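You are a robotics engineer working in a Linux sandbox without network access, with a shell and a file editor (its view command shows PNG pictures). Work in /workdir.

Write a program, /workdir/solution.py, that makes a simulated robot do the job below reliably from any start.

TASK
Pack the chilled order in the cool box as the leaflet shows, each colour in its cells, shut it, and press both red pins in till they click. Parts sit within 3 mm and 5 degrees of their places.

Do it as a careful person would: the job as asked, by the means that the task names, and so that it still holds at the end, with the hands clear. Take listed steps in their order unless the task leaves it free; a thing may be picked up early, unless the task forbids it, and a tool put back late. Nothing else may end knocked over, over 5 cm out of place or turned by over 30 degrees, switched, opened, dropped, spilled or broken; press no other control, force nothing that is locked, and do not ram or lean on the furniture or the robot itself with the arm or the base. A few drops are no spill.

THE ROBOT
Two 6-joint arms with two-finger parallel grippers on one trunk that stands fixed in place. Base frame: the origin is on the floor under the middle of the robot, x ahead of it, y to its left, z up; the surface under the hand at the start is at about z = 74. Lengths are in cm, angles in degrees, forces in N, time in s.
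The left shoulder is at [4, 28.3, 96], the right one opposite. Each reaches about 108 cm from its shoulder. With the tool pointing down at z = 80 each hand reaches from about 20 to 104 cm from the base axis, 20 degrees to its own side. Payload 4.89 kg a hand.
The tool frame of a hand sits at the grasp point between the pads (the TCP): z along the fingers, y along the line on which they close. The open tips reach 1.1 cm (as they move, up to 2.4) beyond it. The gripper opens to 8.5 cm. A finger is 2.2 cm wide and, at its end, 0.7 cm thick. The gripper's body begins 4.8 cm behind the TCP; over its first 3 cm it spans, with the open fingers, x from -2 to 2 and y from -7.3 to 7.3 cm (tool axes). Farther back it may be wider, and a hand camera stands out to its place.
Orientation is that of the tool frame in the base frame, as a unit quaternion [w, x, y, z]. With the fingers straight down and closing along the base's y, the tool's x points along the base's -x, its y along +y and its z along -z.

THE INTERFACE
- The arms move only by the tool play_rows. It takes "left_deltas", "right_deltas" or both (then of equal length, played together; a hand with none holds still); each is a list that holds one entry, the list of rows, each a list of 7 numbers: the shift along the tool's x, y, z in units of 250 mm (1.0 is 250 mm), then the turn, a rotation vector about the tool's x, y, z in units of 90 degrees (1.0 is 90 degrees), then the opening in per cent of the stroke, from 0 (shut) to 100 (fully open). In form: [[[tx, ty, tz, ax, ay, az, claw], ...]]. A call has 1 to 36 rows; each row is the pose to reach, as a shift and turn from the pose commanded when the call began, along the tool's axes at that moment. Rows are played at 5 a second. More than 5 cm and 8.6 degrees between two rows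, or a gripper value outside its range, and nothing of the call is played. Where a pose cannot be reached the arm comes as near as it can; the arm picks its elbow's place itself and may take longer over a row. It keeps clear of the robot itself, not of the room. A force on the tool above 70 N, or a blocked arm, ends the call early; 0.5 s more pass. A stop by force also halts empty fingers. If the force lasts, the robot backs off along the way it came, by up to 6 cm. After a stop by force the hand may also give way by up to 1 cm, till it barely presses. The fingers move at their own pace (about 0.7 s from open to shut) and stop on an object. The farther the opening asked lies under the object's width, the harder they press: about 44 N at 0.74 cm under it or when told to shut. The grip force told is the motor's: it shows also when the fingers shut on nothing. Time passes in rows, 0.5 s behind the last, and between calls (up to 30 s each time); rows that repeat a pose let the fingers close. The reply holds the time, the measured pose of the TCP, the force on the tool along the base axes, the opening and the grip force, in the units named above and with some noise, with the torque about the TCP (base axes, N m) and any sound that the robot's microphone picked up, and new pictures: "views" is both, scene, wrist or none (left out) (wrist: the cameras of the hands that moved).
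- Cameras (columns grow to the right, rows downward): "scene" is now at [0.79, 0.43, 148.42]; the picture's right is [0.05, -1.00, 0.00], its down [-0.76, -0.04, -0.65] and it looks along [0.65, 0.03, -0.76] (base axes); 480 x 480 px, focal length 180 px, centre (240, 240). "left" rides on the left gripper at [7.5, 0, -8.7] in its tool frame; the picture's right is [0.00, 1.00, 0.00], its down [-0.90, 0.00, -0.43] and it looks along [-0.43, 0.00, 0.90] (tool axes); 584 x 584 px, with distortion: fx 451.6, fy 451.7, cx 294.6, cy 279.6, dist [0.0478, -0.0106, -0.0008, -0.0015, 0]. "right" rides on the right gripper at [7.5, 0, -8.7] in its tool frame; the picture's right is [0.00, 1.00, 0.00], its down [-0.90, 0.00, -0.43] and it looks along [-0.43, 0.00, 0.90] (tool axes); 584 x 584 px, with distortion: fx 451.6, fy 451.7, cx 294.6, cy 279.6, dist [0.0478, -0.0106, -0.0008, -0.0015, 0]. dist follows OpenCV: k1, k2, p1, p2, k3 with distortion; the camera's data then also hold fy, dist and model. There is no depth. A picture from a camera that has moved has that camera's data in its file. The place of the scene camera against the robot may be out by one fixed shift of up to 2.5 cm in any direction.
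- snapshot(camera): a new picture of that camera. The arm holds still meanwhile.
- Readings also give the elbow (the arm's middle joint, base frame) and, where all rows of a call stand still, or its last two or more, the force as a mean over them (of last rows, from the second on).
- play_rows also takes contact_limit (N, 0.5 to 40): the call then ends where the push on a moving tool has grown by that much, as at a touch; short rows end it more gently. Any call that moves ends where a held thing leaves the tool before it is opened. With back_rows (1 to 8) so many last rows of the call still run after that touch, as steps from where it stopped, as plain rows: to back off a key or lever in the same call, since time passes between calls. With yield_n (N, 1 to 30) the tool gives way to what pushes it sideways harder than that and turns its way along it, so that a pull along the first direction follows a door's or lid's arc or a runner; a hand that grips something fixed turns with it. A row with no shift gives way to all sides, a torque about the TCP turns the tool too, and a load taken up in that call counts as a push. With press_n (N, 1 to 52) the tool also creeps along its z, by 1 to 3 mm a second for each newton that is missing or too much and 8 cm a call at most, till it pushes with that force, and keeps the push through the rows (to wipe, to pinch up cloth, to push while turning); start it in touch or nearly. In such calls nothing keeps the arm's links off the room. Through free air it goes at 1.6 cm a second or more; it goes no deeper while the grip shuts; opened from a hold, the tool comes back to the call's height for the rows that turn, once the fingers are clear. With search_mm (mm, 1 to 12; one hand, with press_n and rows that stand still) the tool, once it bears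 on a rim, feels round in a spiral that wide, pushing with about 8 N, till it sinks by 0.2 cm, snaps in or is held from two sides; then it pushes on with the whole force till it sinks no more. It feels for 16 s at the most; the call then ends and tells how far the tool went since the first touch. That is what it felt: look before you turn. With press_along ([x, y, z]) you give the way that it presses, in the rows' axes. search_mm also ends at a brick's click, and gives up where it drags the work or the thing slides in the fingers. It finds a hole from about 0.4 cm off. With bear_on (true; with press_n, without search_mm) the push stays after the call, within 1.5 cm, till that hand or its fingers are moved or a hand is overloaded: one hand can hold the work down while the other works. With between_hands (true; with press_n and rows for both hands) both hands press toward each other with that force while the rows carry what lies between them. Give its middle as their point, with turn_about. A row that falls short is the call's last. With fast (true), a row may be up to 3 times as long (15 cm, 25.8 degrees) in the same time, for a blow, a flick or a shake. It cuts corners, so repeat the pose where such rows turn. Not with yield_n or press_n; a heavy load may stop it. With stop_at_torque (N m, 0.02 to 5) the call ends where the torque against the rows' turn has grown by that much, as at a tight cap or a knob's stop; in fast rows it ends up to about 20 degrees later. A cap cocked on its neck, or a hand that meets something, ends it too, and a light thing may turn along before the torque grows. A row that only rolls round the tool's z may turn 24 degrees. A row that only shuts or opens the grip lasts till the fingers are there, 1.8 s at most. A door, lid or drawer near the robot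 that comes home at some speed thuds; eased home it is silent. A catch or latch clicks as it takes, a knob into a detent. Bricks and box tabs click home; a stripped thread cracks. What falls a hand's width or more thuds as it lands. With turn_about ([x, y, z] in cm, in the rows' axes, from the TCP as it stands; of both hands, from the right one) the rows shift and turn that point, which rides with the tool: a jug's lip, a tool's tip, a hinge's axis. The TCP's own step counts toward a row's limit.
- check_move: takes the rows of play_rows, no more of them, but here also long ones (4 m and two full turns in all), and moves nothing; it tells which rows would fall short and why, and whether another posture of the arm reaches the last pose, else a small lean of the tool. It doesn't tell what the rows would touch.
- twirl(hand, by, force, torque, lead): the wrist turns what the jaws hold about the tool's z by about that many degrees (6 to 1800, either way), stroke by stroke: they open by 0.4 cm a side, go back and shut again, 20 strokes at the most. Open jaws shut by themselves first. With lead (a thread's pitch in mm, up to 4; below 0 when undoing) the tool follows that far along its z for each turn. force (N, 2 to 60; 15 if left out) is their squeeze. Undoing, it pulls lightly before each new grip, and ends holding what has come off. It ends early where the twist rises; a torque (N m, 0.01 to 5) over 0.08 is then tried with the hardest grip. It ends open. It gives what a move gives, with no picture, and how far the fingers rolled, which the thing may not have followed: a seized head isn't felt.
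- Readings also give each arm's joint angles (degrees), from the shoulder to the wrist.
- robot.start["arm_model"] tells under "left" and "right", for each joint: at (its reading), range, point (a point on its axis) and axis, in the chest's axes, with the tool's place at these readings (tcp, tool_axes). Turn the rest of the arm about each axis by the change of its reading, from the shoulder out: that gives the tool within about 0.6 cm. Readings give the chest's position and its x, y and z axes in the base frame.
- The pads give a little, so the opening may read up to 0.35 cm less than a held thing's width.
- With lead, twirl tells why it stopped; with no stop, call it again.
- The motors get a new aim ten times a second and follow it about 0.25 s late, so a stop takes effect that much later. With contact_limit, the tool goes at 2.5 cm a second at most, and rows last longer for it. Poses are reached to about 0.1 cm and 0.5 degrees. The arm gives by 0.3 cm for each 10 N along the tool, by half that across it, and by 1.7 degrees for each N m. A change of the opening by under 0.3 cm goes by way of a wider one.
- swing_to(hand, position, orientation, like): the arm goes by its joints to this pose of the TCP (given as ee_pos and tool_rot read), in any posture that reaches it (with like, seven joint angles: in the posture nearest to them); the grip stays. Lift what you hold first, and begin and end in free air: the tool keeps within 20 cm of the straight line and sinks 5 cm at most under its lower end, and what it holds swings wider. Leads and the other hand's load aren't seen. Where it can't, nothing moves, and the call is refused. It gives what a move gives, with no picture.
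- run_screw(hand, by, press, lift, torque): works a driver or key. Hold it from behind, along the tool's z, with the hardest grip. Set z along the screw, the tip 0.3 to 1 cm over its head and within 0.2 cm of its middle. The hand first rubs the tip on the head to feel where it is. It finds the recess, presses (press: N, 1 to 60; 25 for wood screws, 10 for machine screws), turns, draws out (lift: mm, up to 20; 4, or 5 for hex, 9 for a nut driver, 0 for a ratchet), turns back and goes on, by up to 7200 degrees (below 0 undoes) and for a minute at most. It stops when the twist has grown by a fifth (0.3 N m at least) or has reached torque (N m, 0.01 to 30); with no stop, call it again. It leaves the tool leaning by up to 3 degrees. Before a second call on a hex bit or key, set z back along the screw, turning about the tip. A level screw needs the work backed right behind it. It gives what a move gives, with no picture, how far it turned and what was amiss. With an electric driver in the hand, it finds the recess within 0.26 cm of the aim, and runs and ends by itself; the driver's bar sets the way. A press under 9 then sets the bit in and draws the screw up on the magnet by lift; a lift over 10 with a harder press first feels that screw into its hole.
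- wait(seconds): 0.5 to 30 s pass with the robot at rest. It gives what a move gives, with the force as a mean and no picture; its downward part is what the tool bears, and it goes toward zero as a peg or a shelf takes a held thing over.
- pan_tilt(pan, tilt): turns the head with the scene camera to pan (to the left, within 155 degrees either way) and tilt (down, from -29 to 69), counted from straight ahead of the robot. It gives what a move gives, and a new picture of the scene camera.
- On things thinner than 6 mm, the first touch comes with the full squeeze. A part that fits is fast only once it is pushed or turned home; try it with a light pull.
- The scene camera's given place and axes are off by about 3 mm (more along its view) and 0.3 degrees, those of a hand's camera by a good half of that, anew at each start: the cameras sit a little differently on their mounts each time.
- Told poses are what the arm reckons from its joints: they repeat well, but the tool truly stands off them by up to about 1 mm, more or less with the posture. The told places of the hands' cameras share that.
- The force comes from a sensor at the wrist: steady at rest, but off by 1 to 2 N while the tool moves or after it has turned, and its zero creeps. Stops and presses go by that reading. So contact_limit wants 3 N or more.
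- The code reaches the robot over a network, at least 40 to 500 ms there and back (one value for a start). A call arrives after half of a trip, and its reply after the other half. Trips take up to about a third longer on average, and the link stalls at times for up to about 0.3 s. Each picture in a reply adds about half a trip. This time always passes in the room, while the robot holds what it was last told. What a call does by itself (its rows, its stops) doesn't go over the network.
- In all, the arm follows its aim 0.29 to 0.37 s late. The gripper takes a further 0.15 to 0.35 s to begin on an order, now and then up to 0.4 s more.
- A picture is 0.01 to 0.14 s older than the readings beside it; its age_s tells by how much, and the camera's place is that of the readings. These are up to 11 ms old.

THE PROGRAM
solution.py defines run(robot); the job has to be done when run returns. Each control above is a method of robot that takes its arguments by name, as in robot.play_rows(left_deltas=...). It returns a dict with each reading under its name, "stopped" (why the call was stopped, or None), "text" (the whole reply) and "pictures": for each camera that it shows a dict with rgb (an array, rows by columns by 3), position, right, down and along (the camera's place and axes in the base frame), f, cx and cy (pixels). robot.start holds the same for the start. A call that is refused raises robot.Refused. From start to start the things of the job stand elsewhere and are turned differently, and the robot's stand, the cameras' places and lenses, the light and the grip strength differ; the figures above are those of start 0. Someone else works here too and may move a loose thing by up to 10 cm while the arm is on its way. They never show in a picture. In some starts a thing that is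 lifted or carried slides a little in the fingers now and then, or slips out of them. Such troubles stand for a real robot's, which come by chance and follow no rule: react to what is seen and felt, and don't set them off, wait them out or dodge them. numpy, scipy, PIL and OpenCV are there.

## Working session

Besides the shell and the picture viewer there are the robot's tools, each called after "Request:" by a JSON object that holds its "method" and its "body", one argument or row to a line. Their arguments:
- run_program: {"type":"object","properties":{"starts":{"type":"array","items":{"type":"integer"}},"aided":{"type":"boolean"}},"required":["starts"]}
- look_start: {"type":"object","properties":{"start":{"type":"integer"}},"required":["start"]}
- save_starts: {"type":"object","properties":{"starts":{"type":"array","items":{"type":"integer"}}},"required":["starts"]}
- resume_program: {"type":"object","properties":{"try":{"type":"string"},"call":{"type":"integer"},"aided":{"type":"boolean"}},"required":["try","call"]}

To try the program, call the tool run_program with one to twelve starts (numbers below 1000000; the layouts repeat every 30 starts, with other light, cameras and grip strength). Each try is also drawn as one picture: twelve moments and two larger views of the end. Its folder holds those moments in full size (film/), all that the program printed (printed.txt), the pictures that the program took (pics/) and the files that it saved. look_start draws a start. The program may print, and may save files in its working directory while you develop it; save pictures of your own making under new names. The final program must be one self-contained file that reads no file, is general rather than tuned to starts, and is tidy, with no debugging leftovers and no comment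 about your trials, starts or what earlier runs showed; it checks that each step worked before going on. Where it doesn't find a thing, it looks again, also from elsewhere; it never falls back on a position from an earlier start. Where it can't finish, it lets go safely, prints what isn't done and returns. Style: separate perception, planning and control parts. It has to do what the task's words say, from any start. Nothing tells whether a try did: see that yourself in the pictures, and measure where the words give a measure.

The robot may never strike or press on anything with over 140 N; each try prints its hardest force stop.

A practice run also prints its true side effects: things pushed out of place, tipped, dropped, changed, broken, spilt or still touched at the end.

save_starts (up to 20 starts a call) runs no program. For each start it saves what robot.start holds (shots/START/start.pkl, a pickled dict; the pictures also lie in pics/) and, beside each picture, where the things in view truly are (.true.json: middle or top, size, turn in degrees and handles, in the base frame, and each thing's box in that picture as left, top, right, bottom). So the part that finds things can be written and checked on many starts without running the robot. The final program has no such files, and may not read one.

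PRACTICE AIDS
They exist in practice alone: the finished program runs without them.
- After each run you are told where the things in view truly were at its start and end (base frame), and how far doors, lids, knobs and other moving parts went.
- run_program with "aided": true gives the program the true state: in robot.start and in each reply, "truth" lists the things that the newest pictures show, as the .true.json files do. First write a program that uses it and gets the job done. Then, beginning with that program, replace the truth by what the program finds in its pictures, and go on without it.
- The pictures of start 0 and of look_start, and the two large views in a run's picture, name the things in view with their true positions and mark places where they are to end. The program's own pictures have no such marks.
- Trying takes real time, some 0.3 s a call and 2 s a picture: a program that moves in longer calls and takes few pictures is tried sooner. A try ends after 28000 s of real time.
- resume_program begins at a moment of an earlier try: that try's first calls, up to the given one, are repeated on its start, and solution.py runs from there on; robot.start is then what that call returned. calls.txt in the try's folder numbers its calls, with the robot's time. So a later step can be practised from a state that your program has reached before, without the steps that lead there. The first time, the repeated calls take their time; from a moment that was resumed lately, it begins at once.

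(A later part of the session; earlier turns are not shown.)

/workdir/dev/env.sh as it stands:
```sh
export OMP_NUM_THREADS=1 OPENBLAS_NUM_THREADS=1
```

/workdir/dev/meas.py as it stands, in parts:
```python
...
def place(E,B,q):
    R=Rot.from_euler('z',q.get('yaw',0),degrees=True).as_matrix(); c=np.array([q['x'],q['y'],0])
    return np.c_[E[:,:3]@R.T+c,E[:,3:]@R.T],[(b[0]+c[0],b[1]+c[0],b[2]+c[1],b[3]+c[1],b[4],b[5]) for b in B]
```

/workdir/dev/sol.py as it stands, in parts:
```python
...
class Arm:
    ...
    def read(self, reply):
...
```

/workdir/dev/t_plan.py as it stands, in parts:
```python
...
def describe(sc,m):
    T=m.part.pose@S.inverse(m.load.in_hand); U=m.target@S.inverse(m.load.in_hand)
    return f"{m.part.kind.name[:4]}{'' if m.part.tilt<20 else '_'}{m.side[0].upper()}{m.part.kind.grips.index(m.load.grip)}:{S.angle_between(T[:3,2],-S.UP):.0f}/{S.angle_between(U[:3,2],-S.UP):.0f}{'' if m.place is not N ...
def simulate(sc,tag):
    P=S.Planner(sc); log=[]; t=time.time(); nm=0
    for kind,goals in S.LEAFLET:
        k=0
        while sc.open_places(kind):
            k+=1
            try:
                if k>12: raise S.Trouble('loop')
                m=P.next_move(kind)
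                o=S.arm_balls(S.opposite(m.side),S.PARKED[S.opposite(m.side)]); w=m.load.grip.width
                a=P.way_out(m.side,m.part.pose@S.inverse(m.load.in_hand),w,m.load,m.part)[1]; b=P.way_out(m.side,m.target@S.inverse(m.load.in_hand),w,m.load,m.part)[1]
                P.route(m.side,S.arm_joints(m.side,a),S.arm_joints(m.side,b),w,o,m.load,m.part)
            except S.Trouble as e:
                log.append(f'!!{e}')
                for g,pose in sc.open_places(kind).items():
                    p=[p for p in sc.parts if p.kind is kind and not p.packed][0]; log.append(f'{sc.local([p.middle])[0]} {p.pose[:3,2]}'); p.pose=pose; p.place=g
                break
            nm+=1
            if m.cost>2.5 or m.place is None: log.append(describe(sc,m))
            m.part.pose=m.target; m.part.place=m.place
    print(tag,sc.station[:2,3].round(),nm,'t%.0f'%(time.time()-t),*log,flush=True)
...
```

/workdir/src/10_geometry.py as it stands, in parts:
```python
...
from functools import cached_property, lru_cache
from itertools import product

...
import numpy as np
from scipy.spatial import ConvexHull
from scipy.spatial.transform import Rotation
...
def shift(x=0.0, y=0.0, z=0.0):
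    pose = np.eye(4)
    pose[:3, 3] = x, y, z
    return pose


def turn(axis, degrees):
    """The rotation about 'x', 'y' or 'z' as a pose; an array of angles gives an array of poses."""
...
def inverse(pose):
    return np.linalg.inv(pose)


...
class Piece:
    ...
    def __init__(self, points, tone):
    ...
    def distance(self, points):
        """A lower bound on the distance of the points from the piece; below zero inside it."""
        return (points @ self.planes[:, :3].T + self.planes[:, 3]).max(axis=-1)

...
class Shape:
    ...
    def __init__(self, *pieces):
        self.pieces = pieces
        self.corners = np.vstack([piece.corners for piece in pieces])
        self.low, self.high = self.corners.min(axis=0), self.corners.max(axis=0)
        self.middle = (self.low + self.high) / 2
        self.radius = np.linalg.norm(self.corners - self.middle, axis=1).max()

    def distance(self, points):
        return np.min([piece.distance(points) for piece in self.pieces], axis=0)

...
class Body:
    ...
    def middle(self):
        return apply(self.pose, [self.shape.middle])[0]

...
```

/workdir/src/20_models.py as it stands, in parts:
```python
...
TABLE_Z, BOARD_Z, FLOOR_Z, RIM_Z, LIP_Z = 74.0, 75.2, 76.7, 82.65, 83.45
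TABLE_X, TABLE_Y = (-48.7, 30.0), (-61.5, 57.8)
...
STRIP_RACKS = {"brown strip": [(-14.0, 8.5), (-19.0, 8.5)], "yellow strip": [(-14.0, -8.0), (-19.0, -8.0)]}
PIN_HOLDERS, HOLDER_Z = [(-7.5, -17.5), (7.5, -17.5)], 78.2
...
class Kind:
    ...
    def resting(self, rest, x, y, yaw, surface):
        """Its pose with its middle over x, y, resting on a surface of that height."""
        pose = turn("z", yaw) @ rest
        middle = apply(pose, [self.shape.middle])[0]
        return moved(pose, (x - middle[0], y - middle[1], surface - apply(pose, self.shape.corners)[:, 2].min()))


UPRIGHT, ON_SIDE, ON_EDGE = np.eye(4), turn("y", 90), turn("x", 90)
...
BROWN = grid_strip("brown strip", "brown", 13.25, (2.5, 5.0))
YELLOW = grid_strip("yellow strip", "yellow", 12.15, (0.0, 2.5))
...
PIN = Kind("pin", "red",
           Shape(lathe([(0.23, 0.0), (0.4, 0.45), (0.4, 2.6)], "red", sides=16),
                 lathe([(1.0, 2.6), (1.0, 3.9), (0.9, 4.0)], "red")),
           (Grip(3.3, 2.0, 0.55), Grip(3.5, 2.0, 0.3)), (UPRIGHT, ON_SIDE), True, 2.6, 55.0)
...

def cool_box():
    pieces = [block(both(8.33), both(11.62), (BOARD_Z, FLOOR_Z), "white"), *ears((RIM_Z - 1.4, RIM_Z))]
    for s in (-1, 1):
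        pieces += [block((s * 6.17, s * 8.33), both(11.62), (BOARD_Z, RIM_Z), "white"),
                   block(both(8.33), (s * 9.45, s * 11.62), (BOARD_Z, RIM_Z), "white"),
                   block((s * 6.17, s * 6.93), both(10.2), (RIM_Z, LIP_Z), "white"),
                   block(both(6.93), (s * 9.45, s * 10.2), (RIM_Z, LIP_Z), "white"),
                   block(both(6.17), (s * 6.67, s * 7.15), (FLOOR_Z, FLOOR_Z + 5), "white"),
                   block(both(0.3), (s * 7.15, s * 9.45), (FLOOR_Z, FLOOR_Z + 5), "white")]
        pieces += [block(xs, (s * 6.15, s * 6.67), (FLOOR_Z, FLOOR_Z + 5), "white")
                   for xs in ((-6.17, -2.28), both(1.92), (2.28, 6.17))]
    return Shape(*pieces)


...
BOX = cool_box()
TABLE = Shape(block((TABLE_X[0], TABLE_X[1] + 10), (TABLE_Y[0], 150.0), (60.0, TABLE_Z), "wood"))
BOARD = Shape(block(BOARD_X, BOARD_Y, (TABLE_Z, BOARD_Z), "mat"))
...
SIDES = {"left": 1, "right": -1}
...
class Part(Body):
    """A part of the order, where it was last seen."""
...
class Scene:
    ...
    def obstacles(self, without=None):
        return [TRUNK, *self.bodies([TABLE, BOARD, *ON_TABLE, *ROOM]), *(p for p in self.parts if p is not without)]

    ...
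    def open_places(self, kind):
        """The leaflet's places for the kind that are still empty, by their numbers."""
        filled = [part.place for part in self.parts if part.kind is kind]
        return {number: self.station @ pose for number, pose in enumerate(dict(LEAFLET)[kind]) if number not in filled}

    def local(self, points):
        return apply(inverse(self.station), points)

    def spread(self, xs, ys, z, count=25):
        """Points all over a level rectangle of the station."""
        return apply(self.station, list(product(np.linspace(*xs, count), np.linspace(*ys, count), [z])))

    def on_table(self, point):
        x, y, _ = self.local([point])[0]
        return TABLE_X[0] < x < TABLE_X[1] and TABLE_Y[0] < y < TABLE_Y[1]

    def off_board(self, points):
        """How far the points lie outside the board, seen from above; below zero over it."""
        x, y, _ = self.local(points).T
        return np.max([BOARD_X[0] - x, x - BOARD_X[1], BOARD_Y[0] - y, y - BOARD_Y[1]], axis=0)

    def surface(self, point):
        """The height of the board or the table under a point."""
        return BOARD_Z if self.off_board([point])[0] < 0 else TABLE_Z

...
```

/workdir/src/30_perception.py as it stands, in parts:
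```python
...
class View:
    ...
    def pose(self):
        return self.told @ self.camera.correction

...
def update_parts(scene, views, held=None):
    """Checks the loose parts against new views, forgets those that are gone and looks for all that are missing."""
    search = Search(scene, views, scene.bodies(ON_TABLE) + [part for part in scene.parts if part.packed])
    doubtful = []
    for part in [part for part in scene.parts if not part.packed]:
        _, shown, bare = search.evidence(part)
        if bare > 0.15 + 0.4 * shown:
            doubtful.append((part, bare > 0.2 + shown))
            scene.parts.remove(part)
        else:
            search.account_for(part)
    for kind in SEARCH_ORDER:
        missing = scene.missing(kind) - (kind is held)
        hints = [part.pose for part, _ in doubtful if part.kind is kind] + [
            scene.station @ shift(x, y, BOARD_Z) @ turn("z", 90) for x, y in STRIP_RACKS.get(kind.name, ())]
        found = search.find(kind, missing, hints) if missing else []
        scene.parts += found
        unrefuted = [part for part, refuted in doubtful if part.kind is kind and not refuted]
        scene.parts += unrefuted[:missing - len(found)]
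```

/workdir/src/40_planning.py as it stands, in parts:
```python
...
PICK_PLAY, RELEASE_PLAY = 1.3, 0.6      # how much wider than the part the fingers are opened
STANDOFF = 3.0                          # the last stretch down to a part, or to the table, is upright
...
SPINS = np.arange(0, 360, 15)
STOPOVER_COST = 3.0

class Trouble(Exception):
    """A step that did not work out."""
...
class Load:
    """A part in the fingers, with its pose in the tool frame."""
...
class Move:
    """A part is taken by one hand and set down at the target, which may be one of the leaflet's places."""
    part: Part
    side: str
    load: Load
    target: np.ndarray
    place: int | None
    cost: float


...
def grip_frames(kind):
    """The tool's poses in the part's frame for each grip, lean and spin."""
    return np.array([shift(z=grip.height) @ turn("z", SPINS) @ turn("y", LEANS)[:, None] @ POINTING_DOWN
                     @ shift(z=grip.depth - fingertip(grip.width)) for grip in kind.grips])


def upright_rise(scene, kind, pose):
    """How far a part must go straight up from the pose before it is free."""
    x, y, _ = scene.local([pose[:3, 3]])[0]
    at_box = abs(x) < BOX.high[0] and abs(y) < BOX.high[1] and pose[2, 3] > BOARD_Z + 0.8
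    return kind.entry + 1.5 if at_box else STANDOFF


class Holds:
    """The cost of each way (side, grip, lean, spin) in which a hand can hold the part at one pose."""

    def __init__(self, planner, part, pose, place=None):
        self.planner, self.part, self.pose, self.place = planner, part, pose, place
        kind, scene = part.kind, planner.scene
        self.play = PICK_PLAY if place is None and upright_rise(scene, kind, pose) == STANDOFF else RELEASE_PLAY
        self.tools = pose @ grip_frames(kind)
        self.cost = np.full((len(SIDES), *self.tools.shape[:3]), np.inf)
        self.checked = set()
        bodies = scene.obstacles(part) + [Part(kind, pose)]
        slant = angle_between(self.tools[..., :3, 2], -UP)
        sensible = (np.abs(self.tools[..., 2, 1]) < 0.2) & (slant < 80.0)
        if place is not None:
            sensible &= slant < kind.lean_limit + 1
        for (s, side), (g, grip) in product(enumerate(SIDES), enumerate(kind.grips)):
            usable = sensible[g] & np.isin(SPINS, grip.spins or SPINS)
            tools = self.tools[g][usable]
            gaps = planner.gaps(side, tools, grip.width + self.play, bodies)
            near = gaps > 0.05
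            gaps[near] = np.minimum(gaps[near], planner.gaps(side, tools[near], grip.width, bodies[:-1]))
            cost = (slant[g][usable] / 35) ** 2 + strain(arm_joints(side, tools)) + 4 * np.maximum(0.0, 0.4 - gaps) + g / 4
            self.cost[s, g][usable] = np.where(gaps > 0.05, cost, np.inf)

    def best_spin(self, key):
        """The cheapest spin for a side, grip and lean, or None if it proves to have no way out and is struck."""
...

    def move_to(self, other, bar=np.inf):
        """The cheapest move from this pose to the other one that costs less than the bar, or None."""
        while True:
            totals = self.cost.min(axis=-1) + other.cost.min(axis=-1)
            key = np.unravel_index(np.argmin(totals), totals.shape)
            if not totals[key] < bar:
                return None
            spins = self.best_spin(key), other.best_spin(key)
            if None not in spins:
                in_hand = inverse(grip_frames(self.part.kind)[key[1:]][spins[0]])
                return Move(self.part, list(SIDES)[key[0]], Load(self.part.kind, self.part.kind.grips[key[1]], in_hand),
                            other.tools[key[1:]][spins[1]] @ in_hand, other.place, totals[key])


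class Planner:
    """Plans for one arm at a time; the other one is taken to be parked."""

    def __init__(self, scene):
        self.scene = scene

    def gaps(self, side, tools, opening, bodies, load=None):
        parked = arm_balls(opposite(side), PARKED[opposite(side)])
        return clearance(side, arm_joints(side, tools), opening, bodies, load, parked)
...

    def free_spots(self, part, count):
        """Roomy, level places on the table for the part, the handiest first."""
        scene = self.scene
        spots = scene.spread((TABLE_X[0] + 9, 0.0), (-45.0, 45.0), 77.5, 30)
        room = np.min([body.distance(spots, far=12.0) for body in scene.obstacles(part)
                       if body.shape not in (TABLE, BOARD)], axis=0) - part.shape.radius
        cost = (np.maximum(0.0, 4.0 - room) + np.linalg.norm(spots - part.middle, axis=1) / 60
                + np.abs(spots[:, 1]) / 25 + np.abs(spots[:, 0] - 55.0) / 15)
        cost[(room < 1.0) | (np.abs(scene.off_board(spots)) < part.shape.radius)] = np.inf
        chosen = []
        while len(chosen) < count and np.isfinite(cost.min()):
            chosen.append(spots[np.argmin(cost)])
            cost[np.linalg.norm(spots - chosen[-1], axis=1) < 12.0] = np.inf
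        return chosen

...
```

```bash
cd /workdir && . dev/env.sh && python3 - <<'EOF'
p='src/40_planning.py'; s=open(p).read()
a=s.index("    def move_to(self, other"); b=s.index("class Planner")
s=s[:a]+'''    def move_to(self, other):
        """The cheapest move from this pose to the other one, or None if a hold had to be struck."""
        totals = self.cost.min(axis=-1) + other.cost.min(axis=-1)
        key = np.unravel_index(np.argmin(totals), totals.shape)
        spins = self.best_spin(key), other.best_spin(key)
        if None in spins:
            return None
        kind = self.part.kind
        load = Load(kind, kind.grips[key[1]], inverse(grip_frames(kind)[key[1:]][spins[0]]))
        return Move(self.part, list(SIDES)[key[0]], load, other.tools[key[1:]][spins[1]] @ load.in_hand, other.place)


def cheapest_chain(sources, stopovers, places):
    """The first move and the cost of the cheapest chain of moves from a source, by stopovers, to a place."""
    nodes = sources + stopovers + places
    while True:
        costs = np.array([node.cost.min(axis=-1).ravel() for node in nodes])
        links = np.array([(row + costs).min(axis=1) for row in costs]) + MOVE_COST
        links[:, :len(sources)] = links[len(nodes) - len(places):] = np.inf
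        totals, previous, _ = dijkstra(links, indices=range(len(sources)), min_only=True, return_predecessors=True)
        chain = [len(nodes) - len(places) + np.argmin(totals[-len(places):])]
        if np.isinf(totals[chain[0]]):
            return None, np.inf
        while previous[chain[0]] >= 0:
            chain.insert(0, previous[chain[0]])
        moves = list(takewhile(bool, (nodes[a].move_to(nodes[b]) for a, b in zip(chain, chain[1:]))))
        if len(moves) == len(chain) - 1:
            return moves[0], totals[chain[-1]]


'''+s[b:]
s=s.replace("    place: int | None\n    cost: float\n","    place: int | None\n").replace("STOPOVER_COST = 3.0","MOVE_COST = 3.0                         # of one more move, against the costs of awkward holds")
s=s.replace('''    def __init__(self, planner, part, pose, place=None):
        self.planner, self.part, self.pose, self.place = planner, part, pose, place
        kind, scene = part.kind, planner.scene
        self.play = PICK_PLAY if place is None and upright_rise(scene, kind, pose) == STANDOFF else RELEASE_PLAY
        self.tools = pose @ grip_frames(kind)
''','''    def __init__(self, planner, part, place=None):
        self.planner, self.part, self.place = planner, part, place
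        kind, scene = part.kind, planner.scene
        self.play = finger_play(scene, part.pose)
        self.tools = part.pose @ grip_frames(kind)
''').replace("bodies = scene.obstacles(part) + [Part(kind, pose)]","bodies = scene.obstacles(part) + [part]").replace("(slant < 80.0)","(slant < 91.0)")
s=s.replace('''def upright_rise(scene, kind, pose):
    """How far a part must go straight up from the pose before it is free."""
    x, y, _ = scene.local([pose[:3, 3]])[0]
    at_box = abs(x) < BOX.high[0] and abs(y) < BOX.high[1] and pose[2, 3] > BOARD_Z + 0.8
    return kind.entry + 1.5 if at_box else STANDOFF
''','''def upright_rise(scene, kind, pose):
    """How far a part must go straight up from the pose before it is free."""
    return kind.entry + 1.5 if scene.at_box(pose) or kind is PIN else STANDOFF


def finger_play(scene, pose):
    return RELEASE_PLAY if scene.at_box(pose) else PICK_PLAY
''')
a=s.index("    def free_spots")
s=s[:a]+'''    def free_spots(self, kind, count):
        """Roomy, level places on the table for a part of the kind, the handiest first."""
        scene, radius = self.scene, kind.shape.radius
        spots = scene.spread((TABLE_X[0] + 9, 0.0), (-45.0, 45.0), 77.5, 30)
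        room = np.min([body.distance(spots, far=25.0) for body in scene.obstacles()
                       if body.shape not in (TABLE, BOARD)], axis=0) - radius
        cost = np.maximum(0.0, 5.0 - room) / 2 + np.abs(spots[:, 1] + 8.0) / 25 + np.abs(spots[:, 0] - 58.0) / 15
        cost[(room < 1.0) | (np.abs(scene.off_board(spots)) < radius)] = np.inf
        chosen = []
        while len(chosen) < count and np.isfinite(cost.min()):
            chosen.append(spots[np.argmin(cost)])
            cost[np.linalg.norm(spots - chosen[-1], axis=1) < 12.0] = np.inf
        return chosen

    def stopovers(self, kind, standing):
        """The ways, standing or lying, in which a part may be set down to be taken anew."""
        scene = self.scene
        if standing and kind in SOCKETS:
            parts = [Part(kind, scene.station @ pose) for pose in SOCKETS[kind]]
            return [part for part in parts if all(other.distance(part.middle[None])[0] > 1.0 for other in scene.parts)]
        yaws = range(0, 360, 45) if not standing else [0] if kind.is_round else range(0, 180, 45)
        return [Part(kind, kind.resting(rest, *spot[:2], yaw, scene.surface(spot)))
                for spot in self.free_spots(kind, 5 if standing else 3)
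                for rest in kind.rests if (rest is UPRIGHT) == standing for yaw in yaws]

    def next_move(self, kind):
        """The move that best brings a part of the kind toward an empty place, if need be by way of stopovers."""
        parts = [part for part in self.scene.parts if part.kind is kind and not part.packed]
        sources = [Holds(self, part) for part in parts]
        places = [Holds(self, Part(kind, pose), number) for number, pose in self.scene.open_places(kind).items()]
        move, cost = cheapest_chain(sources, [], places)
        stopovers = []
        for moves, standing in ((2, True), (4, False)):
            if cost > moves * MOVE_COST + 2:
                stopovers += [Holds(self, part) for part in self.stopovers(kind, standing)]
                move, cost = cheapest_chain(sources, stopovers, places)
        self.cost = cost
        return move or self.clearing_move(parts)

    def clearing_move(self, parts):
        """A move that takes the nearest loose neighbour away from the parts."""
        def apart(other):
            return min(other.distance(part.middle[None], far=30.0)[0] for part in parts)

        for other in sorted((part for part in self.scene.parts if not part.packed and part not in parts), key=apart):
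            for standing in (True, False) if apart(other) < 12.0 else ():
                away = [Holds(self, part) for part in self.stopovers(other.kind, standing) if apart(part) > 14.0]
                move = cheapest_chain([Holds(self, other)], [], away)[0] if away else None
                if move:
                    return move
        raise Trouble(f"no hand can get at the {parts[0].kind.name}")


'''
open(p,'w').write(s)
p='src/10_geometry.py'; s=open(p).read()
s=s.replace("from itertools import product","from itertools import product, takewhile").replace("from scipy.spatial import ConvexHull","from scipy.sparse.csgraph import dijkstra\nfrom scipy.spatial import ConvexHull")
open(p,'w').write(s)
p='src/20_models.py'; s=open(p).read()
s=s.replace('''    def on_table(self, point):''','''    def at_box(self, pose):
        """Whether a part at this pose is in or on the box."""
        x, y, z = self.local([pose[:3, 3]])[0]
        return abs(x) < BOX.high[0] and abs(y) < BOX.high[1] and z > FLOOR_Z - 0.3

    def on_table(self, point):''')
s=s.replace('''

def cool_box():''','''
# The racks and holders in which the parts stand that cannot safely stand by themselves.
SOCKETS = {kind: [shift(x, y, BOARD_Z) @ turn("z", 90) for x, y in STRIP_RACKS[kind.name]] for kind in (BROWN, YELLOW)}
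SOCKETS[PIN] = [shift(x, y, HOLDER_Z - 2.6) for x, y in PIN_HOLDERS]


def cool_box():''')
open(p,'w').write(s)
p='src/30_perception.py'; s=open(p).read()
s=s.replace('''[part.pose for part, _ in doubtful if part.kind is kind] + [
            scene.station @ shift(x, y, BOARD_Z) @ turn("z", 90) for x, y in STRIP_RACKS.get(kind.name, ())]''','''[part.pose for part, _ in doubtful if part.kind is kind]
        hints += [scene.station @ pose for pose in SOCKETS.get(kind, ())]''')
open(p,'w').write(s)
p='dev/t_plan.py'; s=open(p).read()
s=s.replace("({m.cost:.1f})","").replace("if m.cost>2.5 or m.place is None: log.append(describe(sc,m))","if P.cost>5.5 or m.place is None: log.append(describe(sc,m)+'(%.1f)'%P.cost)")
open(p,'w').write(s)
EOF
python3 build.py; (python3 dev/t_plan.py 0 1 2 3 4 5 6 7 8 9 > /tmp/o1 & python3 dev/t_plan.py 10 11 12 13 14 15 16 17 18 19 > /tmp/o2; wait); cat /tmp/o1 /tmp/o2
```

```text
0 [74. 12.] 24 t30 ice _R0:38/52>>up(10.7) ice _R3:7/8>>lie(17.8) ice _R3:30/60>>up(13.1) temp_R0:30/30>>lie(13.3) temp_L0:60/30(8.3) pinL1:23/23(5.5)
1 [79.  7.] 25 t29 ice _R3:7/8>>lie(18.3) ice _R3:22/68>>up(13.6) temp_R0:23/68>>up(10.5) carr_R0:22/23>>lie(11.7) carr_R0:60/30(7.7) pinR1:7/8>>up(8.9)
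2 [69. -3.] 25 t26 yellR0:38/37>>up(11.2) ice R0:8/8>>up(7.4) ice _R3:37/52>>up(13.6) ice _R3:0/0>>lie(18.0) ice _L3:30/60>>up(13.3)
3 [84. 12.] 24 t36 ice R2:15/15>>up(8.8) tempR0:7/8>>up(inf) carrR0:0/0>>up(inf) beetR0:7/8>>up(inf) !!no hand can get at the ice block [  1.   -50.27  76.7 ] [ 0.17 -0.98 -0.  ] kale_R0:30/60>>up(10.7) carrR0:30/30(5.6)
4 [69.  2.] 23 t28 ice _R3:0/0>>lie(18.3) ice _R3:30/60>>up(13.5) beet_R0:7/8>>lie(11.7) beet_R0:60/30(8.4)
5 [74. 12.] 22 t20 ice _L0:38/52>>up(10.7) ice _R0:38/52>>up(10.8)
6 [79.  7.] 24 t25 ice _R0:45/45>>up(10.7) ice _L3:30/60>>up(13.3) ice _R3:23/23>>lie(20.2) ice _L3:30/60>>up(13.6) pinL1:23/23(7.4)
7 [69. 12.] 22 t24 ice _R3:30/60>>up(13.2) ice _L3:15/75>>up(13.6) carr_R1:15/75>>up(11.8) !!no hand can get at the pin [-19.53 -18.01  76.25] [ 0.63  0.78 -0.  ]
8 [84. 12.] 23 t30 ice R2:23/23>>up(9.4) ice _L0:37/52>>up(10.6) temp_R0:23/23>>lie(inf) !!no hand can get at the ice block [  7.35 -51.78  75.04] [-0.2  -0.98  0.  ] temp_R0:30/60>>up(10.2)
9 [79. 12.] 26 t31 ice _R3:30/60>>up(13.3) ice _L3:22/67>>up(14.4) ice _R3:22/23>>lie(21.1) ice _R3:23/67>>up(14.0) beet_R0:22/23>>lie(12.7) beet_R0:60/30(7.9) pinR1:8/8>>up(7.8)
10 [74.  7.] 25 t32 ice _R3:30/60>>up(13.5) ice _R3:23/23>>lie(19.3) ice _R3:37/52>>up(13.2) kale_R0:15/15>>lie(10.9) kale_R0:60/30(7.1) beet_R0:15/15>>lie(10.7) beet_R0:60/30(7.2)
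11 [69. -3.] 23 t26 ice _R3:0/0>>lie(17.9) ice _R3:23/67>>up(13.3) carr_R0:0/0>>lie(10.3) carr_R0:60/30(7.2)
12 [74.  7.] 23 t25 ice _R2:0/0>>lie(16.9) ice _R3:23/67>>up(12.9) kale_L0:38/52>>up(10.1) carr_L0:30/60>>up(10.2) !!no hand can get at the pin [-30.92 -14.56  74.78] [ 0.9  -0.43 -0.02]
13 [79. -3.] 23 t20 ice R0:0/0>>up(7.5) carr_R0:37/52>>up(10.3) carr_R0:22/23>>lie(11.2) carr_R0:60/30(7.2)
14 [74.  7.] 22 t19 ice L0:7/8>>up(7.5) carr_R0:7/8>>lie(10.7) carr_R0:60/30(7.4)
15 [74.  7.] 23 t22 ice R0:7/7>>up(7.4) kale_R0:30/60>>up(10.4) carr_R0:15/75>>up(11.3)
16 [69. 12.] 23 t23 ice R0:15/15>>up(7.8) kale_L0:30/60>>up(10.4) carr_L0:37/52>>up(10.2) pinR1:8/8(5.6)
17 [74.  2.] 21 t19 beet_R0:0/90>>up(13.3)
18 [74. 12.] 22 t23 ice _L3:30/60>>up(13.5) kale_R0:15/15>>lie(11.7) kale_L0:60/30(8.1)
19 [79.  7.] 24 t25 ice _R3:30/60>>up(13.6) ice _R3:7/8>>lie(18.3) ice _R3:30/60>>up(13.6) carr_R0:7/8>>lie(11.0) carr_R0:60/30(7.6) pinL1:23/23(6.0)
```

```bash
cd /workdir && wc -l src/*.py && cat src/10_geometry.py
```

```text
  237 src/10_geometry.py
  302 src/20_models.py
  410 src/30_perception.py
  318 src/40_planning.py
   60 src/50_control.py
 1327 total
"""Packs the chilled order into the cool box as its leaflet shows, shuts it and pins the lid.

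Lengths are in cm, angles in degrees, forces in N. A pose is a 4 x 4 matrix. The "station" frame
has its origin on the floor under the middle of the cool box, x away from the robot, y to the left.

The file has five parts: geometry, models, perception, planning and control; the job comes last.
"""
from dataclasses import dataclass
from functools import cached_property, lru_cache
from itertools import product, takewhile

import cv2
import numpy as np
from scipy.sparse.csgraph import dijkstra
from scipy.spatial import ConvexHull
from scipy.spatial.transform import Rotation

# ======================================================================================
# Geometry
# ======================================================================================

UP = np.array([0.0, 0.0, 1.0])


def unit(v):
    return v / np.maximum(np.linalg.norm(v, axis=-1, keepdims=True), 1e-12)


def shift(x=0.0, y=0.0, z=0.0):
    pose = np.eye(4)
    pose[:3, 3] = x, y, z
    return pose


def turn(axis, degrees):
    """The rotation about 'x', 'y' or 'z' as a pose; an array of angles gives an array of poses."""
    angle = np.radians(degrees)
    i, j = {"x": (1, 2), "y": (2, 0), "z": (0, 1)}[axis]
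    pose = np.broadcast_to(np.eye(4), np.shape(angle) + (4, 4)).copy()
    pose[..., i, i] = pose[..., j, j] = np.cos(angle)
    pose[..., j, i] = np.sin(angle)
    pose[..., i, j] = -np.sin(angle)
    return pose


def twist(step):
    """The pose that shifts by step[:3] and turns by the rotation vector step[3:] (radians)."""
    pose = shift(*step[:3])
    pose[:3, :3] = Rotation.from_rotvec(step[3:]).as_matrix()
    return pose


def step_of(pose):
    """The inverse of twist."""
    return np.r_[pose[:3, 3], Rotation.from_matrix(pose[:3, :3]).as_rotvec()]


def inverse(pose):
    return np.linalg.inv(pose)


def apply(pose, points):
    """Points (n x 3) carried by one pose or by an array of poses."""
    return np.asarray(points, float) @ np.swapaxes(pose[..., :3, :3], -1, -2) + pose[..., None, :3, 3]


def moved(pose, offset):
    """The pose shifted along the base axes."""
    return shift(*offset) @ pose


def angle_between(a, b):
    return np.degrees(np.arccos(np.clip(np.sum(unit(a) * unit(b), axis=-1), -1.0, 1.0)))


def straight(start, end, spacing=4.0, turn_spacing=7.0):
    """Evenly spaced poses on the straight way from start (left out) to end."""
    step = step_of(inverse(start) @ end)
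    count = int(max(np.linalg.norm(step[:3]) / spacing, np.degrees(np.linalg.norm(step[3:])) / turn_spacing)) + 1
    return np.array([start @ twist(step * k / count) for k in range(1, count + 1)])


class Piece:
    """A convex piece of one colour (tone)."""

    def __init__(self, points, tone):
        points = np.unique(np.round(points, 6), axis=0)
        hull = ConvexHull(points)
        self.tone = tone
        self.corners = points[hull.vertices]
        self.planes = np.unique(hull.equations.round(5) + 0.0, axis=0)
        self.facets = points[hull.simplices]
        self.normals = normals = hull.equations[:, :3]
        self.edges = np.array([
            [*points[np.delete(simplex, k)], normals[face], normals[other]]
            for face, simplex in enumerate(hull.simplices)
            for k, other in enumerate(hull.neighbors[face])
            if face < other and normals[face] @ normals[other] < 0.9999])

    def distance(self, points):
        """A lower bound on the distance of the points from the piece; below zero inside it."""
        return (points @ self.planes[:, :3].T + self.planes[:, 3]).max(axis=-1)

    def hides(self, points, eye, skin=0.03):
        """Whether the piece lies between each point and the eye."""
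        near = points @ self.planes[:, :3].T + self.planes[:, 3] + skin
        slope = self.planes[:, :3] @ eye + self.planes[:, 3] + skin - near
        crossing = -near / np.where(np.abs(slope) < 1e-9, 1e-9, slope)
        enters = np.where(slope <= -1e-9, crossing, 0.0).max(axis=1)
        leaves = np.where(slope > -1e-9, crossing, 1.0).min(axis=1)
        return np.maximum(enters, 0.0) < np.minimum(leaves, 1.0)


def block(xs, ys, zs, tone=None, rounding=0.0):
    """A box between the given bounds, with rounded edges if asked for."""
    bounds = np.sort([xs, ys, zs], axis=1)
    octant = unit(np.array([d for d in product(range(3), repeat=3) if sum(d) == 2] + [(1, 1, 1)], float))
    points = [bounds.mean(axis=1) + np.array(signs) * (np.ptp(bounds, axis=1) / 2 + rounding * (octant - 1))
              for signs in product((-1, 1), repeat=3)]
    return Piece(np.vstack(points), tone)


def lathe(profile, tone, x=0.0, y=0.0, sides=24):
    """A piece turned about the upright through x, y; the profile lists (radius, height)."""
    angles = np.linspace(0, 2 * np.pi, sides, endpoint=False)
    return Piece([(x + r * np.cos(a), y + r * np.sin(a), z) for r, z in profile for a in angles], tone)


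def both(half):
    return -half, half


class Shape:
    """A rigid thing made of convex pieces."""

    def __init__(self, *pieces):
        self.pieces = pieces
        self.corners = np.vstack([piece.corners for piece in pieces])
        self.low, self.high = self.corners.min(axis=0), self.corners.max(axis=0)
        self.middle = (self.low + self.high) / 2
        self.radius = np.linalg.norm(self.corners - self.middle, axis=1).max()

    def distance(self, points):
        return np.min([piece.distance(points) for piece in self.pieces], axis=0)

    def hides(self, points, eye):
        return np.any([piece.hides(points, eye) for piece in self.pieces], axis=0)

    @cached_property
    def edge_samples(self):
        """Points on the edges, with direction, both face normals, the length stood for and the piece's number."""
        rows = []
        for number, piece in enumerate(self.pieces):
            for a, b, first, second in piece.edges:
                length = np.linalg.norm(b - a)
                count = int(length / 0.35) + 1
                rows += [np.r_[a + (b - a) * (k + 0.5) / count, unit(b - a), first, second, length / count, number]
                         for k in range(count)]
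        rows = np.array(rows)
        across = 0.02 * unit(rows[:, 6:9] - rows[:, 9:12])
        seam = np.zeros(len(rows), bool)
        for number, piece in enumerate(self.pieces):
            alike = np.array([other.tone == piece.tone for other in self.pieces])[rows[:, 13].astype(int)]
            covered = np.minimum(piece.distance(rows[:, :3] + across), piece.distance(rows[:, :3] - across)) < -0.005
            seam |= covered & alike & (rows[:, 13] != number)
        return rows[~seam]

    @cached_property
    def patches(self):
        """The outer surface in equal patches: their places, normals and tones."""
        facets = np.vstack([piece.facets for piece in self.pieces])
        normals = np.vstack([piece.normals for piece in self.pieces])
        tones = np.concatenate([[piece.tone] * len(piece.facets) for piece in self.pieces])
        areas = np.linalg.norm(np.cross(facets[:, 1] - facets[:, 0], facets[:, 2] - facets[:, 0]), axis=1) / 2
        count = 1500
        chance = np.random.default_rng(0)
        chosen = chance.choice(len(facets), count, p=areas / areas.sum())
        places = np.einsum("nk,nkj->nj", chance.dirichlet(np.ones(3), count), facets[chosen])
        outer = np.flatnonzero(self.distance(places + 0.03 * normals[chosen]) > 0.0)
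        spread, apart = [], np.full(len(outer), np.inf)
        for _ in range(160):
            spread.append(outer[np.argmax(apart)])
            apart = np.minimum(apart, np.linalg.norm(places[outer] - places[spread[-1]], axis=1))
        return places[spread], normals[chosen][spread], tones[chosen][spread]

    @cached_property
    def skin(self):
        """Well spread points on the surface, for collision checks."""
        points = np.vstack([self.corners, self.edge_samples[:, :3]])
        _, first = np.unique(np.round(points / max(0.6, self.radius / 7)), axis=0, return_index=True)
        return points[first]


class Body:
    """A shape at a pose."""

    def __init__(self, shape, pose):
        self.shape, self.pose = shape, pose

    @property
    def middle(self):
        return apply(self.pose, [self.shape.middle])[0]

    @property
    def bounds(self):
        corners = apply(self.pose, self.shape.corners)
        return corners.min(axis=0), corners.max(axis=0)

    def distance(self, points, radii=0.0, far=3.0):
        """The gap between the body and each of the balls, counted up to far."""
        local = apply(inverse(self.pose), points)
        radii = np.broadcast_to(radii, len(local))
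        gap = np.full(len(local), far)
        near = np.maximum(self.shape.low - local, local - self.shape.high).max(axis=1) < radii + far
        if near.any():
            gap[near] = np.minimum(self.shape.distance(local[near]) - radii[near], far)
        return gap

    def off_sight(self, points, eye):
        """How far the lines from the eye to the points pass from the ball around the body."""
        sight, middle = points - eye, self.middle - eye
        reach = np.clip(sight @ middle / np.sum(sight ** 2, axis=1), 0.0, 1.0)
        return np.linalg.norm(reach[:, None] * sight - middle, axis=1) - self.shape.radius

    def may_hide(self, other, eye):
        return self.off_sight(other.middle[None], eye)[0] < other.shape.radius

    def hides(self, points, eye):
        """Whether the body lies between each point and the eye."""
        near = self.off_sight(points, eye) < 0
        hidden = np.zeros(len(points), bool)
        if near.any():
            back = inverse(self.pose)
            hidden[near] = self.shape.hides(apply(back, points[near]), apply(back, [eye])[0])
        return hidden
```

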